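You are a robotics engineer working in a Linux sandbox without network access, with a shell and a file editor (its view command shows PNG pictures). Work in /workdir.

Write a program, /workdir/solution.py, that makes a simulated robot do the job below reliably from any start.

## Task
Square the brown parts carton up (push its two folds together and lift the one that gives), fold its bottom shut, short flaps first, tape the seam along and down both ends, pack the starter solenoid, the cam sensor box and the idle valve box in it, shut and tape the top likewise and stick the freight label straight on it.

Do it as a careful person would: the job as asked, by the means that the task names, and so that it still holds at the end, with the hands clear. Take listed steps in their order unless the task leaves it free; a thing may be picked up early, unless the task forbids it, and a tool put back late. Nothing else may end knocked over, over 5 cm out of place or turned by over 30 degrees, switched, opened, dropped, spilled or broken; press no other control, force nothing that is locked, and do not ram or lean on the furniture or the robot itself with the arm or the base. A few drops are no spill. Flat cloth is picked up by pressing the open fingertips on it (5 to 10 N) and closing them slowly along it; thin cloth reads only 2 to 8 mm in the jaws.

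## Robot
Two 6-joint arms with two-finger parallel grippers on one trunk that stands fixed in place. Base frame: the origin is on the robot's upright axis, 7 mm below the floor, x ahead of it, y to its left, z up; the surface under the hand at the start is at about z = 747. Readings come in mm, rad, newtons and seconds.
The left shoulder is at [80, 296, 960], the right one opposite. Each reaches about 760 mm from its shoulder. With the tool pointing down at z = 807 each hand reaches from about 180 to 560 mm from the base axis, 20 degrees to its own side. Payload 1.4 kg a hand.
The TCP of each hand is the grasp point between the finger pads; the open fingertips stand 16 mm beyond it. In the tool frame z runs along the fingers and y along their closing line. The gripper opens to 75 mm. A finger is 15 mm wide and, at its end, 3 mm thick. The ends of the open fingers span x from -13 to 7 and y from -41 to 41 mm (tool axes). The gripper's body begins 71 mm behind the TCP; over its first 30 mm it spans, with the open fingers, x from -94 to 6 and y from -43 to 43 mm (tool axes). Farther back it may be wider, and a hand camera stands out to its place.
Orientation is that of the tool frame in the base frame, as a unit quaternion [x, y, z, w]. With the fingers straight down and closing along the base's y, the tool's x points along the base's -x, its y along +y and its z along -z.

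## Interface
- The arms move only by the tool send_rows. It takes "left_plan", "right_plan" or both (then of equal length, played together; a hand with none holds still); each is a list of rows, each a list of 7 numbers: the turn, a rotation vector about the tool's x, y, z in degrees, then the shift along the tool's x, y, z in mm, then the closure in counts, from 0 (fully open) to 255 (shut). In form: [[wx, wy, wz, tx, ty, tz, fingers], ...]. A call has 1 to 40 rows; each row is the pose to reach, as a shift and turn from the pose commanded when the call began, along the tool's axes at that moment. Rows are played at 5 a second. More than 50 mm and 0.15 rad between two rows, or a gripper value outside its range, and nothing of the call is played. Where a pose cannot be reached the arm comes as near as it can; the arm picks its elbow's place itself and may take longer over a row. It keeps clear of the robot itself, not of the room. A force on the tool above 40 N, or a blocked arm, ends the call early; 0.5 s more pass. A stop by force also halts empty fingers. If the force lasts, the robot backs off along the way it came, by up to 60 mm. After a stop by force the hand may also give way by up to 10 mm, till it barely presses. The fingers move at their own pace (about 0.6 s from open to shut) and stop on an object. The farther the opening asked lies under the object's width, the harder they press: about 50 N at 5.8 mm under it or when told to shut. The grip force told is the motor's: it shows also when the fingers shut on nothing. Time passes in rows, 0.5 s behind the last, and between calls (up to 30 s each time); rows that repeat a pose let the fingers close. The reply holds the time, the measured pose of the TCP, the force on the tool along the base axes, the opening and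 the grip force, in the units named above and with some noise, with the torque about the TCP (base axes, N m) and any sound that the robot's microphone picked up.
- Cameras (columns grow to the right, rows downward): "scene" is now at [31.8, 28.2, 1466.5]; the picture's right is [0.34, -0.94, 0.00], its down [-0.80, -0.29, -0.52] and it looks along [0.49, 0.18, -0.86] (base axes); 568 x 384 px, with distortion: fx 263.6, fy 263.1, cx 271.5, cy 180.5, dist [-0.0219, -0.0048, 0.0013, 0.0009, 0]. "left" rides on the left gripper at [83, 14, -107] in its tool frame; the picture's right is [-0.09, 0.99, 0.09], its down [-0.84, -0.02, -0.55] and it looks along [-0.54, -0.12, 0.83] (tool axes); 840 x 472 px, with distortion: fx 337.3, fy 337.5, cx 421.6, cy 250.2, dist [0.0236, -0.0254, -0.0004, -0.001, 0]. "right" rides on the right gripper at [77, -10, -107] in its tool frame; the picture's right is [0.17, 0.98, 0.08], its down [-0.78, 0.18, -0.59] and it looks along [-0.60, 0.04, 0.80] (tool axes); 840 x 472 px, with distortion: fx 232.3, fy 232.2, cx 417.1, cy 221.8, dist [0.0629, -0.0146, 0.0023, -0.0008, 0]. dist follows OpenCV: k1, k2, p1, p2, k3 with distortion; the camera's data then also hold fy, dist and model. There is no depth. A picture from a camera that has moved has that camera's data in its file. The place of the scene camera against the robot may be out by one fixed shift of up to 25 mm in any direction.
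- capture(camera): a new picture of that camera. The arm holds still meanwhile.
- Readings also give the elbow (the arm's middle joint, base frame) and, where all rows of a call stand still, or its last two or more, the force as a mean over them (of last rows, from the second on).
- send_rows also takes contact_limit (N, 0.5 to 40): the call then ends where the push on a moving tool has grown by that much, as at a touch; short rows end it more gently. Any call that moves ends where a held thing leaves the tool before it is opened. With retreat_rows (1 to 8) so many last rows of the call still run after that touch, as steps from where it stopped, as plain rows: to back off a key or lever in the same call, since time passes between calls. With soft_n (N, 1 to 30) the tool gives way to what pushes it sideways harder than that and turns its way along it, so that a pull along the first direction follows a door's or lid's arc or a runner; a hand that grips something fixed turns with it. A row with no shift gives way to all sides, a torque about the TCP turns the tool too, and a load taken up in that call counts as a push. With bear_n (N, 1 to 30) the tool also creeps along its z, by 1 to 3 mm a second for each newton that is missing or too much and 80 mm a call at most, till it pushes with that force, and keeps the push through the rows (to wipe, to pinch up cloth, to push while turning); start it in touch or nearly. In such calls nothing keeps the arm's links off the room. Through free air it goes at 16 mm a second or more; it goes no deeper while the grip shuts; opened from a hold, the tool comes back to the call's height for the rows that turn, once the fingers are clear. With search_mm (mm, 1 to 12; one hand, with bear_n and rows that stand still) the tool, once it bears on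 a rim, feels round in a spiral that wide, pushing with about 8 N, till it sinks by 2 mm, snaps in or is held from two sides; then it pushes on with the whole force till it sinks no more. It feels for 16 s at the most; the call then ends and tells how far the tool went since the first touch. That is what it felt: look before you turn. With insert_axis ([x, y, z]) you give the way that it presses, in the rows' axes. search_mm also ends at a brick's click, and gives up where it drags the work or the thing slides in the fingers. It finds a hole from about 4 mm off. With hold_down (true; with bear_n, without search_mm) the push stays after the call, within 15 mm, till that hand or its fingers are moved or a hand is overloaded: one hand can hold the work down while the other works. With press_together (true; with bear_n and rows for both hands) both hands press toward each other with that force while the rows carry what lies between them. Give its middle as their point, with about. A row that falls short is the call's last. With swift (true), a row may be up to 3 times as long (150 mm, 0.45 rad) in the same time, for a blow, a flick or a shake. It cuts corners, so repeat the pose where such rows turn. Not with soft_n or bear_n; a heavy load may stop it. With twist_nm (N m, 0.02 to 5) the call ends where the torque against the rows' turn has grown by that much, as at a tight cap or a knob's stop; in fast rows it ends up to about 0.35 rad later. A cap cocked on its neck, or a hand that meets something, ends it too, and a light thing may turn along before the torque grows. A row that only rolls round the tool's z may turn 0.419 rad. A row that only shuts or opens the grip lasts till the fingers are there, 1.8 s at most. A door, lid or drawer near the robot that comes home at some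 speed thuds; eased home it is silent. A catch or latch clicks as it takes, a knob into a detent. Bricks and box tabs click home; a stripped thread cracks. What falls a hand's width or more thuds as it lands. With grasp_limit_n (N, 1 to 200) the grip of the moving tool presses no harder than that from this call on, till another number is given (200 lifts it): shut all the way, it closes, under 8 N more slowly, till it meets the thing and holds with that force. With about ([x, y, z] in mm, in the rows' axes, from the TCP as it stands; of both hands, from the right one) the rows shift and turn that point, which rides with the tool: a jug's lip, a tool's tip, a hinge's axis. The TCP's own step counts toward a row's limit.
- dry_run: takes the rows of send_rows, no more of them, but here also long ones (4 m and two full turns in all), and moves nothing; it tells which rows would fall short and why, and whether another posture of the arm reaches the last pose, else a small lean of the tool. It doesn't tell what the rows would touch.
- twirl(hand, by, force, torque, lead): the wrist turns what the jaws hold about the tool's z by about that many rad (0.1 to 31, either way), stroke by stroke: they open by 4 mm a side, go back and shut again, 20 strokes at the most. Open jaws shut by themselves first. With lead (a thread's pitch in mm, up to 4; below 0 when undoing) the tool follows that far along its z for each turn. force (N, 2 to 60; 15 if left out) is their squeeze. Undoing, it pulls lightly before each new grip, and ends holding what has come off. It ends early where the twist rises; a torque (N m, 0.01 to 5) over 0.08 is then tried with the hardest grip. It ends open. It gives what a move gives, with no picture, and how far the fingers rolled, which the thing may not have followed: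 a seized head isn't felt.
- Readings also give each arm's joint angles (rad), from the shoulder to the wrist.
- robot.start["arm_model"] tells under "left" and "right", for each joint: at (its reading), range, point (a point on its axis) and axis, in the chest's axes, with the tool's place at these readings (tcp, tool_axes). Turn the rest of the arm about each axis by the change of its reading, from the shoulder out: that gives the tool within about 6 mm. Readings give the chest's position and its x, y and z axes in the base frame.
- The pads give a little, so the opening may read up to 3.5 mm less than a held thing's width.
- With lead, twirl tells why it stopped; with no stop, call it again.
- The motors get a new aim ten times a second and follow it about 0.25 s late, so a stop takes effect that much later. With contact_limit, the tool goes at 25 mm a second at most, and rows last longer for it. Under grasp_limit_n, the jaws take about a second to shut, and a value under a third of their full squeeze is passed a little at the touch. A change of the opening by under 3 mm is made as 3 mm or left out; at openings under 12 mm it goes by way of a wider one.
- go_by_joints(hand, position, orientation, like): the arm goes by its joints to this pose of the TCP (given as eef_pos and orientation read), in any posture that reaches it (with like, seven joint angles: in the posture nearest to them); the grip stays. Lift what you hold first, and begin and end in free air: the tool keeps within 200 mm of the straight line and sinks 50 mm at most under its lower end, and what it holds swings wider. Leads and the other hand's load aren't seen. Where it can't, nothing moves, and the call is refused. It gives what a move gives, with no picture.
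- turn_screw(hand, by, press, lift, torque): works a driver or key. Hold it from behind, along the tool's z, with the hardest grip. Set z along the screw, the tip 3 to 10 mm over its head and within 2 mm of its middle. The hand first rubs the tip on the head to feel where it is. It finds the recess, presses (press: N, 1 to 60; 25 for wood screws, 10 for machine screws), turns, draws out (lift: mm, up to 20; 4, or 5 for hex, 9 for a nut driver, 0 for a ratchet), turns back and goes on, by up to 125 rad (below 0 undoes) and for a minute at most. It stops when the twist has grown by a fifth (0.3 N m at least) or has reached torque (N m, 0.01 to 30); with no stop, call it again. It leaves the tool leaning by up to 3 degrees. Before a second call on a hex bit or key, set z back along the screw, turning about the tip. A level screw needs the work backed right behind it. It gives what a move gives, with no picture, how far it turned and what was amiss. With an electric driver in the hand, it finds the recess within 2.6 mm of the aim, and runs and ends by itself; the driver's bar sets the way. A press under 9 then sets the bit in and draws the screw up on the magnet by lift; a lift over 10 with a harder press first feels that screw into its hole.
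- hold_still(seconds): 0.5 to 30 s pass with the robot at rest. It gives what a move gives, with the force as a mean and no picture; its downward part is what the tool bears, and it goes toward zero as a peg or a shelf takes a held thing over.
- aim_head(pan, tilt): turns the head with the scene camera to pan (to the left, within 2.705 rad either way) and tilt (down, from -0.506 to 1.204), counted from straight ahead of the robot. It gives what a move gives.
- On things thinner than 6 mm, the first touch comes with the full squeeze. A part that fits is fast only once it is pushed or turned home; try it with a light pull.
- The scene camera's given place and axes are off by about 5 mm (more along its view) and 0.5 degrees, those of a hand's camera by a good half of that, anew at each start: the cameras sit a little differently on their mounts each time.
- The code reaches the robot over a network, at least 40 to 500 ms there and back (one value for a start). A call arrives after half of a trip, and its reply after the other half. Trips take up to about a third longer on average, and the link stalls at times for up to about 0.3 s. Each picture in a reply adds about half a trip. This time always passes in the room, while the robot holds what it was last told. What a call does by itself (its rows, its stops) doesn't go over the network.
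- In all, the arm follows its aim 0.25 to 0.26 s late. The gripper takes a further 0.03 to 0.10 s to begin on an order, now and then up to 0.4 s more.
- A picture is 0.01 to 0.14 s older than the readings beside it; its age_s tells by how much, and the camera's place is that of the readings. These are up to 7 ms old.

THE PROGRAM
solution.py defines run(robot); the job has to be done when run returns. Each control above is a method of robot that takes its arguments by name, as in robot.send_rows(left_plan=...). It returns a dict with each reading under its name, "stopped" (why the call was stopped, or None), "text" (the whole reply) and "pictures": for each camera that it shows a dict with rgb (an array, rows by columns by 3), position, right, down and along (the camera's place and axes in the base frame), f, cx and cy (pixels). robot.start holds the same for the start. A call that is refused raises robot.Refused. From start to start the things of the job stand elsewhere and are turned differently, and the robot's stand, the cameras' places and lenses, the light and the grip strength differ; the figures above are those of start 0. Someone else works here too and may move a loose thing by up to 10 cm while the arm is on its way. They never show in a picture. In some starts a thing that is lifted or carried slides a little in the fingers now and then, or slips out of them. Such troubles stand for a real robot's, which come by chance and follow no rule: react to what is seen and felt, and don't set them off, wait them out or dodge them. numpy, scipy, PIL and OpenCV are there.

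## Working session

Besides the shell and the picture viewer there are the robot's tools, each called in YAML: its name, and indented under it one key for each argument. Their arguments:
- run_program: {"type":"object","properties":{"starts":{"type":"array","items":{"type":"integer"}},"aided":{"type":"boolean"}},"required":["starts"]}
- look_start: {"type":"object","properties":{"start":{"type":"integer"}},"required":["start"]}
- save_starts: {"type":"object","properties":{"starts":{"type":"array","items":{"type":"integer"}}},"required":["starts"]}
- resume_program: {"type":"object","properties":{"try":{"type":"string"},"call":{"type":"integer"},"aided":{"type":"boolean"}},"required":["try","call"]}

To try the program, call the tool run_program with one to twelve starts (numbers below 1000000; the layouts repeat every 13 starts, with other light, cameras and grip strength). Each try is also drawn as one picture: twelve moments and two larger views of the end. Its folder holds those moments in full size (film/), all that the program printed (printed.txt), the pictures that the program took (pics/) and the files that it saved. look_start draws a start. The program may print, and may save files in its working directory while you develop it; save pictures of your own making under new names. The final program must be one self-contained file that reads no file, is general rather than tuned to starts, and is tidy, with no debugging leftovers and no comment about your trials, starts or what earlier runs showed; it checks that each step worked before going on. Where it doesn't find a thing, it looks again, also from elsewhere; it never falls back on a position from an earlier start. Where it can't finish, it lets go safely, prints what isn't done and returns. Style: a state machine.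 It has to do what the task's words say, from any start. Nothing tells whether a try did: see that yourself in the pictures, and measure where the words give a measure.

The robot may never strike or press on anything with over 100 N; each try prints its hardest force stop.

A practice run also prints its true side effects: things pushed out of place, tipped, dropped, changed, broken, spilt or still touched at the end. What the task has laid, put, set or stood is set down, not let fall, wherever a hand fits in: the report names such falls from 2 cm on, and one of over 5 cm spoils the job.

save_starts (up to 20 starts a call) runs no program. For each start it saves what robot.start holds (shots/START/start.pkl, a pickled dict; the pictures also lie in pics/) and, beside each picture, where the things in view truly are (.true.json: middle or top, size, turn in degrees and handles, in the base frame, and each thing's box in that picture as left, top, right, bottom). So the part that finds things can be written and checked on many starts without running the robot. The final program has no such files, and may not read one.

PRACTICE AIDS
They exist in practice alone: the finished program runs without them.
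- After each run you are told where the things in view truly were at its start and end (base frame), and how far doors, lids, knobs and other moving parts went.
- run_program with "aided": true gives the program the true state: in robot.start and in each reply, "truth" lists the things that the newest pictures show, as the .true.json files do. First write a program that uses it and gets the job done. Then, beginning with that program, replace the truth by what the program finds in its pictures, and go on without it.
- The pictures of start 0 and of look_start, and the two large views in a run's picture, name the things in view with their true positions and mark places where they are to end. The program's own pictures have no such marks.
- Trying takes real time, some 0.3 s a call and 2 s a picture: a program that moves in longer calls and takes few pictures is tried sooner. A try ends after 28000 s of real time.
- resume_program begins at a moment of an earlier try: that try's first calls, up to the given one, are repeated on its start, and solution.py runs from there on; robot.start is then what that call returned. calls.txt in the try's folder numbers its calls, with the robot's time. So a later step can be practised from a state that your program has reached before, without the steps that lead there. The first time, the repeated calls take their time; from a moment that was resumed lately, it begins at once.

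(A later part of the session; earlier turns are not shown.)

```bash
cd /workdir && cat src/tape.py
```

```text
END, OVER = LENGTH / 2 + 2 + ROLLER_RADIUS, ROLLER_RADIUS
WALL_PUSH, SEAM_PUSH = 5.0, 8.5
# Places that a stroke passes: the roller along and over the seam, and the handle's lean.
FIRST_HALF = ((-165, -48, 12), (-END, -48, 12), (-END, 30, 20), (-108, OVER, 35), (-45, OVER, 35))
SECOND_HALF = ((85, OVER, 45), (END, 26, 54), (END, -10, 54), (END, -60, 54), (160, -50, 50), (175, 60, 45))


def gun_grasp(along, tilt, face):
    """The tool's pose in the gun's axes; with face 1 the hand's camera is on the roller's side."""
    return pose([along, -16, 0], rot(Y, -tilt) @ frame(-UP, -face * Y))


TAPING_GRASP = gun_grasp(-28, 8, 1)


def gun_grasp_for(rig, gun, places):
    """The best grasp that takes the gun from the bench at all these places, and the room that it leaves."""
    choices = [(along, tilt, face) for along in (-32, -45, -58, -71) for tilt in range(-30, 46, 15) for face in (-1, 1)]
    G = np.array([gun_grasp(*choice) for choice in choices])
    ways = np.stack([pose(lift * UP) @ P @ G for P in places for lift in (0, 60)], 1)
    own = box_gap(moved(G, hand_balls(45)), gun.boxes(np.eye(4))[1:])
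    spare = np.minimum(leeway(rig, "right", ways, ("gun", "arm", "bench"), 50), np.minimum(2.5 * own, 22))
    best = np.argmax(spare + [0.05 * along - 0.05 * abs(tilt) for along, tilt, _ in choices])
    return G[best], spare[best]


def taping_grasp_room(rig, P):
    ways = np.array([[P @ TAPING_GRASP, pose(70 * UP) @ P @ TAPING_GRASP]])
    return leeway(rig, "right", ways, ("gun", "arm", "bench"), 55)[0]


def gun_stand(rig, gun):
    """A pose near the gun's own in which it lies ready to be gripped for taping."""
    def at(x, y, yaw):
        return pose([x, y, gun.P[2, 3]], rot(UP, yaw))

    def rooms(place):
        yield taping_grasp_room(rig, at(*place))
        yield on_bench(rig, *place[:2]) - 30
        yield min(footing(rig, gun.boxes(blend(gun.P, at(*place), s)), ("gun",)) for s in (0.4, 0.7, 1))
        yield gun_grasp_for(rig, gun, [gun.P, blend(gun.P, at(*place), 0.5), at(*place)])[1]

    places = places_round(vec(430, -570, 32), range(-120, 91, 30), range(-30, 121, 30), range(-16, 33, 8))
    return at(*roomiest(places, rooms, 14)[0])


def lift_gun(rig, gun, G):
    travel(rig, "right", pose(60 * UP) @ gun.P @ G, closure(55), rest=3)
    gun.confirm(rig, "right")
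    rig.move(speed=80, rest=2, right=[pose(40 * UP) @ gun.P @ G, gun.P @ G])
    rig.grip(right=SHUT)
    if not 16 < rig.opening("right") < 28:
        raise Failed("the fingers missed the tape gun's handle")
    gun.hold(rig, "right", G)


def grasp_seen(rig, gun, G):
    """How the gun really sits in the hand, by the hub of its roll in the hand's camera."""
    view = rig.look("right")
    held = rig.tool("right") @ inv(G)
    shades = against_bench(view, rig.table, *held[:2, 3], 300)
    likely = np.where(hidden_by_arms(rig, view, False), np.nan, gun.paint(shades)).astype(np.float32)

    def slid(x):
        return pose(G[:3, 3] + x[:3], rot(Y, x[3])) @ pose(-G[:3, 3])

    x, share = fit_outline([(view, likely)], lambda x: gun.shape(held @ slid(x), 1.0)[:1], np.zeros(4), (8, 2, 2, 2.5),
                           (30, 16, 8, 4, 2.5))
    return inv(slid(x)) @ G if share > 0.5 else G


def lay_gun(rig, gun, P, G):
    rig.move(speed=80, rest=2, right=P @ G)
    rig.arms["right"].take()
    gun.lay(rig, P)
    rig.grip(right=closure(55))
    rig.move(right=pose(60 * UP) @ P @ G)


def move_gun(rig, gun, goal):
    """Moves the gun on the bench as far toward the goal as one grip allows."""
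    for share in (1, 0.6, 0.35):
        G, room = gun_grasp_for(rig, gun, [blend(gun.P, goal, s * share) for s in (0, 0.5, 1)])
        if room > 4:
            break
    else:
        raise Failed("the tape gun is out of reach")
    goal = blend(gun.P, goal, share)
    lift_gun(rig, gun, G)
    rig.move(right=[pose(15 * UP) @ P @ G for P in (gun.P, goal)])
    lay_gun(rig, gun, goal, G)


def seam(carton):
    """Axes on the middle of the upper face, x along the seam toward the left."""
    along = carton.K[:3, 0] * np.sign(carton.K[1, 0])
    return pose(carton.K[:3, 3] + (HEIGHT / 2 + 2) * UP, rot(UP, heading(along)))


def gun_at(S, along, up, lean):
    """The gun's pose with its roller at a place in the seam's axes S and its handle leaning."""
    R = rot(Y, lean) @ np.column_stack([-UP, -X, Y])
    return S @ pose(vec(along, 0, up) - R @ ROLLER, R)


def taping_arm(rig, S, G, places):
    """The balls of the right arm and the gun at these places of a stroke, and its joints' least margin."""
    q, margin = rig.arms["right"].joints(np.array([gun_at(S, *place) @ G for place in places]))
    return arm_balls(rig.arms["right"], q, np.vstack([hand_balls(22), moved(inv(G), Gun.balls())])), margin.min()


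def flap_hold(S, along, up, tilt=52.0):
    """The left hand astride the seam, its fingers' sloped edges on both long flaps."""
    return S @ tip_at(vec(along, 0, up), rot(Y, tilt) @ frame(-UP, -Y), TIP)


def steadying(rig, S, G):
    """Where the left fingertips best hold the carton down while the last end is taped, and the room that leaves."""
    left, taping = rig.arms["left"], taping_arm(rig, S, G, SECOND_HALF)[0]
    R = attitudes(-UP, 62, 15, 30)
    tools = np.concatenate([tip_at(apply(S, [a, b, 0]), R, TIP) for a in (-50, -20, 10) for b in (-62, -50)])
    (down, margin), (above, margin_above) = left.joints(tools), left.joints(pose(35 * UP) @ tools)
    margin = np.minimum(margin, margin_above + 0.05)
    spare = np.minimum(100 * margin, 4 * (moved(tools, behind_tips()) @ vec(0, 0, 1, -1) - S[2, 3]).min(1) + 12)
    good = spare > 0
    for q, right in ((down, taping.reshape(-1, 4)), (above, taping[[0, -1]].reshape(-1, 4))):
        spare[good] = np.minimum(spare[good], ball_gap(arm_balls(left, q[good], hand_balls(0)), right))
    off_middle = np.linalg.norm((tools @ np.r_[TIP, 1])[:, :3] - S[:3, 3], axis=1)
    best = np.argmax(np.minimum(spare, 25) - 0.2 * off_middle)
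    return tools[best], spare[best]


def stroke_rooms(rig, S, G):
    """The rooms that the arms have while they tape the seam S with the gun gripped at G."""
    taping, margin = taping_arm(rig, S, G, FIRST_HALF + SECOND_HALF)
    yield 100 * margin
    yield box_gap(taping, [box for name, boxes in rig.room.items() if name not in ("carton", "gun") for box in boxes]).min()
    holds = np.array([flap_hold(S, *place) for place in ((45, 3, 34), (45, 0), (100, 3), (155, 70), (45, 85))])
    yield leeway(rig, "left", holds[None], ("carton", "gun", "arm"), 50)[0]
    holding = arm_balls(rig.arms["left"], rig.arms["left"].joints(holds)[0], hand_balls(50))
    yield ball_gap(holding[[0, 0, 1, 1, 2]], taping[:5]).min() - 15
    yield steadying(rig, S, G)[1] - 5


def taping_rooms(rig, carton, end):
    yield footing(rig, carton.boxes())
    yield from stroke_rooms(rig, seam(carton), TAPING_GRASP)
    for side in LONG_SIDES:
        if carton.flaps(end)[side] < 15:
            yield bend_plan(rig, carton, end, side)[0] + 3


class Stroke:
    """One strip of tape: up the far end, along the seam S and down the near end, the gun gripped at G."""

    def __init__(self, rig, gun, S):
        self.rig, self.gun, self.S, self.G = rig, gun, S, TAPING_GRASP
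        self.hold = None

    def check_grasp(self):
        self.G = grasp_seen(self.rig, self.gun, self.G)
        self.gun.hold(self.rig, "right", self.G)

    def roller(self):
        return apply(inv(self.S) @ self.rig.tool("right") @ inv(self.G), ROLLER)

    def key(self, along, up, lean, ahead=0.0, down=0.0):
        A = gun_at(self.S, along, up, lean)
        return pushing(A @ self.G, ahead * self.S[:3, 0] - down * UP, apply(A, ROLLER))

    def press(self, T, down, ahead=0.0):
        return pushing(T, ahead * self.S[:3, 0] - down * UP, apply(T, TIP))

    def go(self, *keys):
        """Moves the roller while the left hand, if it holds the carton, pushes back. True if tape was heard to run."""
        ways = {"right": [self.key(*key) for key in keys]}
        if self.hold is not None:
            ways["left"] = [self.press(self.hold, 17, -0.9 * (*key, 0)[3]) for key in keys]
        self.rig.move(speed=70, rest=2, **ways)
        return "rip" in self.rig.heard

    def settle(self, along, up, lean):
        """Brings the roller to a place in free air against the joints' friction; gives the place to ask for."""
        asked = vec(along, 0, up)
        for _ in range(3):
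            miss = (vec(along, 0, up) - self.roller()) * [1, 0, 1]
            if np.abs(miss).max() < 2.5:
                break
            asked += np.clip(miss, -8, 8)
            self.go((asked[0], asked[2], lean))
        return asked[0], asked[2]

    def shut_flaps(self):
        rig = self.rig
        reach_for_carton(rig, "right", self.key(*FIRST_HALF[0])[0], SHUT)
        travel(rig, "left", flap_hold(self.S, 45, 85), OPEN, rest=0)
        for up, width, force in ((45, 75, 2), (25, 64, 8), (0, 50, 15)):
            self.hold = flap_hold(self.S, 45, up)
            rig.move(speed=70, grips={"left": closure(width)}, left=self.press(self.hold, force))

    def up_the_far_end(self):
        self.hold = flap_hold(self.S, 45, 3, 34)
        self.check_grasp()
        self.go(FIRST_HALF[0])
        if not self.go((-END, -48, 12), (-END, -48, 12, WALL_PUSH)):
            raise Failed("the tape does not stick to the far end")
        self.go((-END, -25, 12, WALL_PUSH))
        for up in (0, 8):
            if self.go((-END, up, 12, WALL_PUSH)):
                break
        wall = self.roller()[0] - 2
        self.S = self.S @ pose((wall + END) * X)
        self.go((-END - 5, up, 12))
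        self.hold = flap_hold(self.S, 45, 0)
        self.go((-END - 5, 32, 22), (-109, 30, 35))

    def along_the_seam(self):
        rig = self.rig
        for edge in (-108, -104, -100):
            along, _ = self.settle(edge, 26, 35)
            if self.go((along, OVER + 4, 35), (along, OVER, 35, 0, 5.5)) and self.roller()[2] > 5:
                break
            self.go((-END - 8, 0, 30), (-END - 5, 32, 30), (edge + 4, 30, 35))
        else:
            raise Failed("the roller finds no hold on the seam")
        self.go((along + 6, OVER, 35, 0.5, SEAM_PUSH), (-75, OVER, 35, 1, SEAM_PUSH))
        self.hold = None
        rig.move(speed=80, right=self.key(-45, OVER, 35, 1, SEAM_PUSH),
                 left=[self.press(flap_hold(self.S, *place), force) for *place, force in ((100, 3, 10), (130, 12, 0), (155, 70, 0))])
        park(rig, "left")
        self.go((85, OVER, 45, 1, SEAM_PUSH))

    def down_the_near_end(self):
        rig = self.rig
        T, _ = steadying(rig, self.S, self.G)
        travel(rig, "left", pose(35 * UP) @ T, SHUT)
        rig.move(speed=100, left=[T, self.press(T, 15)])
        self.hold = T
        asked = 85
        for edge in (106, 110):
            asked += edge - self.roller()[0]
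            if self.go((asked, OVER, 50, 1, 6.5)) and self.roller()[0] > 102:
                break
        self.go((108, OVER + 4, 50), (110, 28, 52), (END + 9, 26, 54), (END + 7, -6, 54))
        for edge in (-7, -12, -17):
            _, up = self.settle(END + 6, edge, 54)
            if self.go((END, up, 54), (END, up, 54, -WALL_PUSH)) and self.roller()[2] < 0:
                break
            self.go((END + 8, up, 54))
        self.go((END, -58, 54, -WALL_PUSH))
        self.go((END, -58, 54), *SECOND_HALF[-2:])
        cut, self.hold = "snap" in rig.heard, None
        rig.move(left=[T, pose(35 * UP) @ T])
        park(rig, "left")
        if not cut:
            raise Failed("the tape was not heard to part at the near end")


def tape(rig, carton, gun, end):
    """Takes the gun, shuts the long flaps, lays one strip and puts the gun down again."""
    stroke = Stroke(rig, gun, seam(carton))
    lift_gun(rig, gun, stroke.G)
    rig.move(rest=3, right=pose(70 * UP) @ gun.P @ stroke.G)
    stroke.check_grasp()
    stroke.shut_flaps()
    stroke.up_the_far_end()
    carton.square, carton.flaps(end)[:] = 90.0, 90
    carton.become(rig, carton)
    stroke.along_the_seam()
    stroke.down_the_near_end()
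    travel(rig, "right", pose(50 * UP) @ gun.P @ stroke.G)
    lay_gun(rig, gun, gun.P, stroke.G)
```

```bash
cd /workdir && cat src/job.py src/rig.py
```

```text
class Job:
    """The state machine. A state does one step, checks it, and is entered again after a trouble."""
    STEPS = {"calibrate": "finding the arms' and the cameras' errors",
             "find_things": "finding the things",
             "make_room": "making room round the carton",
             "square": "squaring the carton up",
             "stand": "standing the carton bottom up",
             "fold_bottom_short": "folding the short bottom flaps",
             "fold_bottom_long": "folding the long bottom flaps",
             "tape_bottom": "taping the bottom",
             "turn_over": "turning the carton over",
             "pack": "packing the parts",
             "fold_top_short": "folding the short top flaps",
             "fold_top_long": "folding the long top flaps",
             "tape_top": "taping the top",
             "stick_label": "sticking the label on",
             "put_gun_back": "putting the tape gun back"}
    TRIES = 5

    def __init__(self, robot):
        self.rig, self.troubles = Rig(robot), (Failed, robot.Refused)
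        self.state, self.tries = "calibrate", 0
        self.gun, self.feeder, self.parts, self.packed = Gun(), Feeder(), new_parts(), []
        self.carton = self.before = self.gun_home = self.label = None

    def look(self, *others):
        return relook(self.rig, self.carton, *others)

    def work(self, action, *args):
        """Does something to the carton, and makes sure by a look that it has taken."""
        self.before = self.carton.at(self.carton.K)
        action(self.rig, self.carton, *args)
        if self.look(self.before):
            raise Failed("the carton looks as it did before")

    def settle(self, move, rooms, poses):
        """Moves the carton, in as many goes as it takes, to one of the poses at which rooms(carton) are wide."""
        if min(rooms(self.carton)) > 12:
            return
        goal, best = roomiest(poses, lambda K: rooms(self.carton.at(K)), 16)
        for go in range(5):
            if min(rooms(self.carton)) > max(min(best - 2, 12) - 2 * go, 0):
                return
            move(self.rig, self.carton, goal)
            self.look()
        raise Failed("the carton does not come to where the hands can work on it")

    def poses_round(self, middle, *offsets):
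        return [self.carton.placed(*place) for place in places_round(vec(*middle), *offsets)]

    def find(self, thing):
        if not seek_all_over(self.rig, thing):
            raise Failed(f"the {thing.name} is nowhere to be seen")

    def calibrate(self):
        self.rig.swing(**PARK)
        self.rig.robot.aim_head(pan=-0.1, tilt=1.05)
        calibrate(self.rig)
        self.rig.room = fixtures(self.rig.table)
        return "find_things"

    def find_things(self):
        rig = self.rig
        sight = survey(rig)
        seek(rig, Leaflet(), *sight)
        if not seek(rig, self.gun, *sight):
            self.find(self.gun)
        self.carton, self.gun_home = find_flat_carton(rig, *sight), self.gun.P
        for thing in (self.feeder, *self.parts[::-1]):
            if not seek(rig, thing, *sight):
                self.find(thing)
        return "make_room"

    def make_room(self):
        rig, gun = self.rig, self.gun
        stand = gun_stand(rig, gun)
        for _ in range(3):
            if apart(gun.P, stand) > 30:
                move_gun(rig, gun, stand)
        park(rig)
        for part in self.parts:
            if box_gap(moved(part.P, part.balls()), self.carton.boxes()) < 30:
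                restage(rig, part, part.grasp(0, 0))
        self.look()
        return "square"

    def square(self):
        rig, carton = self.rig, self.carton
        if carton.square < 10:
            shifts = places_round(np.zeros(3), range(-100, 101, 20), range(-140, 101, 20), range(-40, 41, 8))
            self.settle(drag, squaring_rooms(rig, carton), [carton.shifted(*shift) for shift in shifts])
        if carton.square < 70:
            square_up(rig, carton)
            self.look(*[opened(rig, front_of(carton), angle) for angle in (2, 25, 55)])
        if carton.square < 70:
            raise Failed("the carton has not stayed open")
        return "stand"

    def stand(self):
        if self.carton.K[2, 2] < 0.5:
            self.work(carry, *standing_places(self.rig))
        return "fold_bottom_short"

    def fold_bottom_short(self):
        for side in SHORT_SIDES:
            if self.carton.bottom[side] < 15:
                self.work(bend, BOTTOM, side)
            if self.carton.bottom[side] < 70:
                self.work(tuck, side)
        return "fold_bottom_long"

    def fold_long(self, end, move):
        poses = self.poses_round((498, -105, 143), range(-60, 41, 20), range(-60, 61, 20), range(-14, 15, 7))
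        for side in LONG_SIDES:
            if self.carton.flaps(end)[side] < 15:
                self.settle(move, lambda there: taping_rooms(self.rig, there, end), poses)
                self.work(bend, end, side)
        self.work(press_shut, end)

    def fold_bottom_long(self):
        self.fold_long(BOTTOM, carry)
        return "tape_bottom"

    def tape(self, end):
        rig, gun = self.rig, self.gun
        if self.tries:
            self.find(gun)
        for _ in range(3):
            if taping_grasp_room(rig, gun.P) < 6:
                move_gun(rig, gun, gun_stand(rig, gun))
        self.work(tape, gun, end)

    def tape_bottom(self):
        self.tape(BOTTOM)
        return "turn_over"

    def turn_over(self):
        rig, carton = self.rig, self.carton
        if carton.K[2, 2] > 0.5:
            poses = self.poses_round((395, -75, -5), range(-40, 21, 20), range(-80, 41, 20), (-10, 0, 10))
            self.settle(drag, lambda there: rolling_rooms(rig, there, self.parts), poses)
        if carton.K[2, 2] > -0.5:
            Ks, ways, room = roll_choices(rig, carton)
            if room <= 0:
                raise Failed("the hands have no room to turn the carton over")
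            self.before = carton.at(Ks[len(Ks) // 2])
            roll_over(rig, carton, Ks, ways)
            if self.look(self.before, carton.at(Ks[0])):
                raise Failed("the carton has slipped from the fingers")
        return "pack"

    def pack(self):
        rig = self.rig
        if len(self.packed) == len(self.parts):
            return "fold_top_short"
        part = self.parts[len(self.packed)]
        if self.tries:
            self.find(part)

        def plan(takes):
            return way_in(rig, self.carton, part, self.packed, takes)

        G, way, room = plan(lambda G: pick_room(rig, part, part.P, G)[0])
        if pick_room(rig, part, part.P, G[None])[0][0] < 12 or room < 4:
            wanted, _, best = plan(lambda G: np.full(len(G), 99))
            if pick_room(rig, part, part.P, wanted[None])[0][0] < 12:
                restage(rig, part, wanted)
                G, way, room = plan(lambda G: pick_room(rig, part, part.P, G)[0])
        if room < -6:
            raise Failed(f"the {part.name} has no way into the carton")
        put_in(rig, self.carton, part, G, way)
        self.packed.append(part)
        self.look()
        return "pack"

    def fold_top_short(self):
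        rig, carton = self.rig, self.carton
        if carton.top[1::2].max() < 15:
            poses = self.poses_round((445, -105, -75), range(-40, 41, 20), range(-60, 41, 20), (-10, 0, 5))
            self.settle(tow, lambda there: latching_rooms(rig, there), poses)
            for side in SHORT_SIDES:
                if carton.top[side] < 15:
                    self.work(bend, TOP, side)
                if carton.top[side] < 45:
                    self.work(push_down, TOP, side)
            self.work(latch)
        return "fold_top_long"

    def fold_top_long(self):
        self.fold_long(TOP, tow)
        return "tape_top"

    def tape_top(self):
        self.tape(TOP)
        return "stick_label"

    def stick_label(self):
        if self.label is None:
            if self.tries:
                self.find(self.feeder)
            self.label = lay_label(self.rig, self.carton, self.feeder)
        self.look()
        rub_label(self.rig, self.label)
        self.look()
        return "put_gun_back"

    def put_gun_back(self):
        rig, gun = self.rig, self.gun
        for _ in range(3):
            if apart(gun.P, self.gun_home) > 30:
                move_gun(rig, gun, self.gun_home)
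        park(rig)
        self.find(gun)
        if np.linalg.norm((gun.P - self.gun_home)[:3, 3]) > 30 or apart(gun.P, self.gun_home) > 90:
            raise Failed("the tape gun does not lie as it did")
        return "done"

    def withdraw(self):
        """Sets down what the hands hold, lets go, and parks the arms."""
        rig = self.rig
        for hand, arm in rig.arms.items():
            if arm.seat is not None and rig.opening(hand) > 1.2:
                seat = arm.seat
                if apart(rig.tool(hand), seat) > 70:
                    back_off(rig, hand)
                    travel(rig, hand, pose(45 * UP) @ seat, skip=("carton",) * (arm.weight == 0))
                rig.move(speed=60, rest=2, **{hand: seat})
            arm.take()
            if np.abs(rig.joints(hand) - PARK[hand]).max() > 0.1:
                rig.grip(options={"grasp_limit_n": 200}, **{hand: closure(rig.opening(hand) + 20)})
                back_off(rig, hand)
            for thing in rig.things.values():
                if thing.name not in rig.room and hand == thing.hand:
                    thing.lay(rig, thing.P)
            park(rig, hand)

    def step(self):
        """Runs the present state once. False when it has failed too often."""
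        try:
            if self.tries and self.carton is not None:
                self.withdraw()
                self.look(*[self.before] * (self.before is not None))
            self.state, self.tries, self.before = getattr(self, self.state)(), 0, None
        except self.troubles as trouble:
            print(f"Trouble in {self.STEPS[self.state]}: {trouble}.")
            self.tries += 1
        return self.tries < self.TRIES

    def run(self):
        while self.state != "done":
            if not self.step():
                return self.give_up()
        print("The carton is packed, taped and labelled.")

    def give_up(self):
        try:
            self.withdraw()
        except self.troubles as trouble:
            print(f"The hands could not be drawn clear: {trouble}.")
        print("Not done: " + ", ".join(list(self.STEPS.values())[list(self.STEPS).index(self.state):]) + ".")


def run(robot):
    Job(robot).run()
class Failed(Exception):
    """A step of the job cannot be finished."""


class Slipped(Failed):
    """What the fingers held has left them."""


OPEN, SHUT = 0, 255
STIFFNESS = vec(80, 80, 80, 10, 10, 10)
PARK = {"left": vec(-0.45, 0.2, 1.5, 1.35, 1.57, 0.0), "right": vec(-1.15, 0.2, 1.5, 1.35, 1.57, -0.6)}


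def closure(width):
    return 255 * (1 - min(max(width, 0.0), 75.0) / 75.0)


def apart(A, B):
    """How far two poses lie apart in mm, a turn counting as its arc at a third of a metre."""
    return max(np.linalg.norm(A[:3, 3] - B[:3, 3]), 330 * np.linalg.norm(rotvec(A[:3, :3].T @ B[:3, :3])))


def tip_at(point, R, tip=(0, 0, 16)):
    """The tool pose that puts a point of the tool, by default the fingertips, at `point`."""
    return pose(point - R @ np.asarray(tip, float), R)


def pushing(T, force, at=None):
    arm = np.zeros(3) if at is None else (at - T[:3, 3]) / 1000
    return T, np.r_[force, np.cross(arm, force)]


class Arm:
    """One arm: its calibration (joint offsets, base and camera mount) and its last command."""

    def __init__(self, hand, start):
        self.hand = hand
        self.error = np.zeros(18)
        self.command = pose_of(start, hand)
        self.mount = inv(self.command) @ View(start["pictures"][hand]).T
        self.grip = OPEN
        self.load = np.zeros(6)
        self.lead = np.zeros(6)
        self.take()

    def take(self, balls=np.zeros((0, 4)), weight=0.0, middle=np.zeros(3), seat=None):
        """Notes what the hand holds: balls round it, its weight and its centre of mass, all in the tool's axes,
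        and a pose of the tool at which it can be set down."""
        self.held, self.weight, self.middle, self.seat = balls, weight, middle, seat

    def lead_for(self, q, load=np.zeros(6)):
        """How far the soft joints' command has to lead for the hand to bear what it holds and to exert `load`."""
        torque = (torques(self.hand, q, load[:3], moment=load[3:])
                  + torques(self.hand, q, self.weight * UP, apply(fk(self.hand, q), self.middle)))
        return np.clip(q + torque / STIFFNESS, JOINT_LO, JOINT_HI) - q

    def base(self, error):
        foot = pose([60, 300 * SIDE[self.hand], SHOULDER_Z - 40])
        return foot @ small_pose(error[6:12]) @ inv(foot)

    def tool(self, q, error=None):
        error = self.error if error is None else error
        return self.base(error) @ fk(self.hand, q + np.radians(error[:6]))

    def camera(self, q, error=None):
        error = self.error if error is None else error
        return self.tool(q, error) @ self.mount @ small_pose(error[12:])

    def joints(self, T):
        return ik(self.hand, inv(self.base(self.error)) @ T, np.radians(self.error[:6]))

    def aim(self):
        return self.tool(ik(self.hand, self.command)[0] - self.lead)


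class Rig:
    """Moves both arms in calibrated coordinates, takes calibrated pictures and keeps what is known of the room."""

    def __init__(self, robot):
        self.robot = robot
        self.reading = robot.start
        self.arms = {h: Arm(h, robot.start) for h in HANDS}
        self.scene_error = np.zeros(6)
        self.table = 742.0
        self.outline = self.card_seen = None
        self.room, self.things, self.heard = {}, {}, []

    def joints(self, hand):
        return ik(hand, pose_of(self.reading, hand))[0]

    def tool(self, hand):
        return self.arms[hand].tool(self.joints(hand))

    def aim(self, hand):
        return self.arms[hand].aim()

    def opening(self, hand):
        return self.reading[hand + "_opening"]

    def margin(self, hand, T):
        return self.arms[hand].joints(T)[1]

    def raw_view(self, camera):
        return View(self.robot.capture(camera=camera)["pictures"][camera])

    def scene_pose(self, T, error):
        return pose(T[:3, 3] + error[:3], small_pose(error)[:3, :3] @ T[:3, :3])

    def look(self, camera="scene"):
        view = self.raw_view(camera)
        if camera == "scene":
            view.T = self.scene_pose(view.T, self.scene_error)
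        else:
            arm = self.arms[camera]
            view.T = arm.camera(ik(camera, view.T @ inv(arm.mount))[0])
        return view

    def in_short_rows(self, paths):
        rows = [{h: ik(h, self.arms[h].command)[0] for h in paths}]
        for goal in zip(*paths.values()):
            last, goal = rows[-1], dict(zip(paths, goal))
            length = max(apart(fk(h, last[h]), fk(h, goal[h])) for h in paths)
            count = 1 if length < 47 else math.ceil(length / 35)
            rows += [{h: last[h] + (goal[h] - last[h]) * k / count for h in paths} for k in range(1, count + 1)]
        return {h: [row[h] for row in rows[1:]] for h in paths}

    def play(self, paths, grips=None, **options):
        """Plays lists of joint readings, one a row."""
        for hand, grip in (grips or {}).items():
            self.arms[hand].grip = grip
        paths, self.heard = self.in_short_rows(paths), []
        count = len(next(iter(paths.values())))
        size = math.ceil(count / math.ceil(count / 40))
        for first in range(0, count, size):
            plans = {}
            for hand, path in paths.items():
                arm = self.arms[hand]
                steps = [inv(arm.command) @ fk(hand, q) for q in path[first:first + size]]
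                plans[hand + "_plan"] = [
                    [*np.degrees(rotvec(D[:3, :3])).tolist(), *D[:3, 3].tolist(), float(arm.grip)] for D in steps]
            self.reading = self.robot.send_rows(**plans, **options)
            self.heard += [sound for line in self.reading["text"].splitlines() if line.startswith("heard:")
                           for sound in line[6:].replace(",", " ").split()]
            stopped = self.reading["stopped"] or "out of reach" in self.reading["text"] and "out of reach"
            for hand, arm in self.arms.items():
                if self.reading["stopped"] or stopped and hand in paths:
                    arm.command = pose_of(self.reading, hand)
                    arm.load, arm.lead = np.zeros(6), arm.lead_for(self.joints(hand))
                elif hand in paths:
                    arm.command = fk(hand, paths[hand][first:first + size][-1])
            if stopped:
                raise (Slipped if "left the tool" in stopped else Failed)(f"a move ended early, {stopped.split(';')[0]}")

    def move(self, speed=150.0, rest=1, grips=None, options=None, **ways):
        """Straight lines through each hand's tool poses, in step. A pose may come with the push to exert there."""
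        ways = {h: [k if isinstance(k, tuple) else (k, np.zeros(6)) for k in (w if isinstance(w, list) else [w])]
                for h, w in ways.items()}
        last = {h: (self.aim(h), self.arms[h].load) for h in ways}
        paths, leads = {h: [] for h in ways}, {}
        for k in range(max(map(len, ways.values()))):
            goal = {h: w[min(k, len(w) - 1)] for h, w in ways.items()}
            length = max(apart(last[h][0], goal[h][0]) + 6 * np.linalg.norm((goal[h][1] - last[h][1])[:3])
                         + 30 * np.linalg.norm((goal[h][1] - last[h][1])[3:]) for h in ways)
            count = max(1, math.ceil(length / (speed / 5)))
            for h in ways:
                for s in np.arange(1, count + 1) / count:
                    T, load = blend(last[h][0], goal[h][0], s), (1 - s) * last[h][1] + s * goal[h][1]
                    q, margin = self.arms[h].joints(T)
                    if margin < -0.03:
                        raise Failed(f"a pose is out of the {h} hand's reach")
                    leads[h] = self.arms[h].lead_for(q, load)
                    paths[h].append(q + leads[h])
            last = goal
        for h in ways:
            self.arms[h].load, self.arms[h].lead = last[h][1], leads[h]
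        self.play({h: p + p[-1:] * rest for h, p in paths.items()}, grips, **(options or {}))

    def swing(self, rest=1, grips=None, step=44.0, **goals):
        """Joint-space moves through the joint readings or tool poses given for each hand."""
        paths = {}
        for hand, way in goals.items():
            arm = self.arms[hand]
            last, paths[hand] = ik(hand, arm.command)[0], []
            for goal in [way] if isinstance(way, np.ndarray) else way:
                if goal.ndim == 2:
                    goal, margin = arm.joints(goal)
                    if margin < -0.03:
                        raise Failed(f"a pose is out of the {hand} hand's reach")
                arm.load, arm.lead = np.zeros(6), arm.lead_for(goal)
                goal = goal + arm.lead
                probe = [fk(hand, q) for q in np.linspace(last, goal, 13)]
                rate = max(apart(a, b) for a, b in zip(probe, probe[1:]))
                paths[hand] += list(np.linspace(last, goal, max(1, math.ceil(12 * rate / step)) + 1)[1:])
                last = goal
        count = max(map(len, paths.values())) + rest
        self.play({h: p + p[-1:] * (count - len(p)) for h, p in paths.items()}, grips)

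    def grip(self, rows=4, options=None, **grips):
        paths = {h: [ik(h, self.arms[h].command)[0]] * rows for h in grips}
        self.play(paths, grips, **(options or {}))
```

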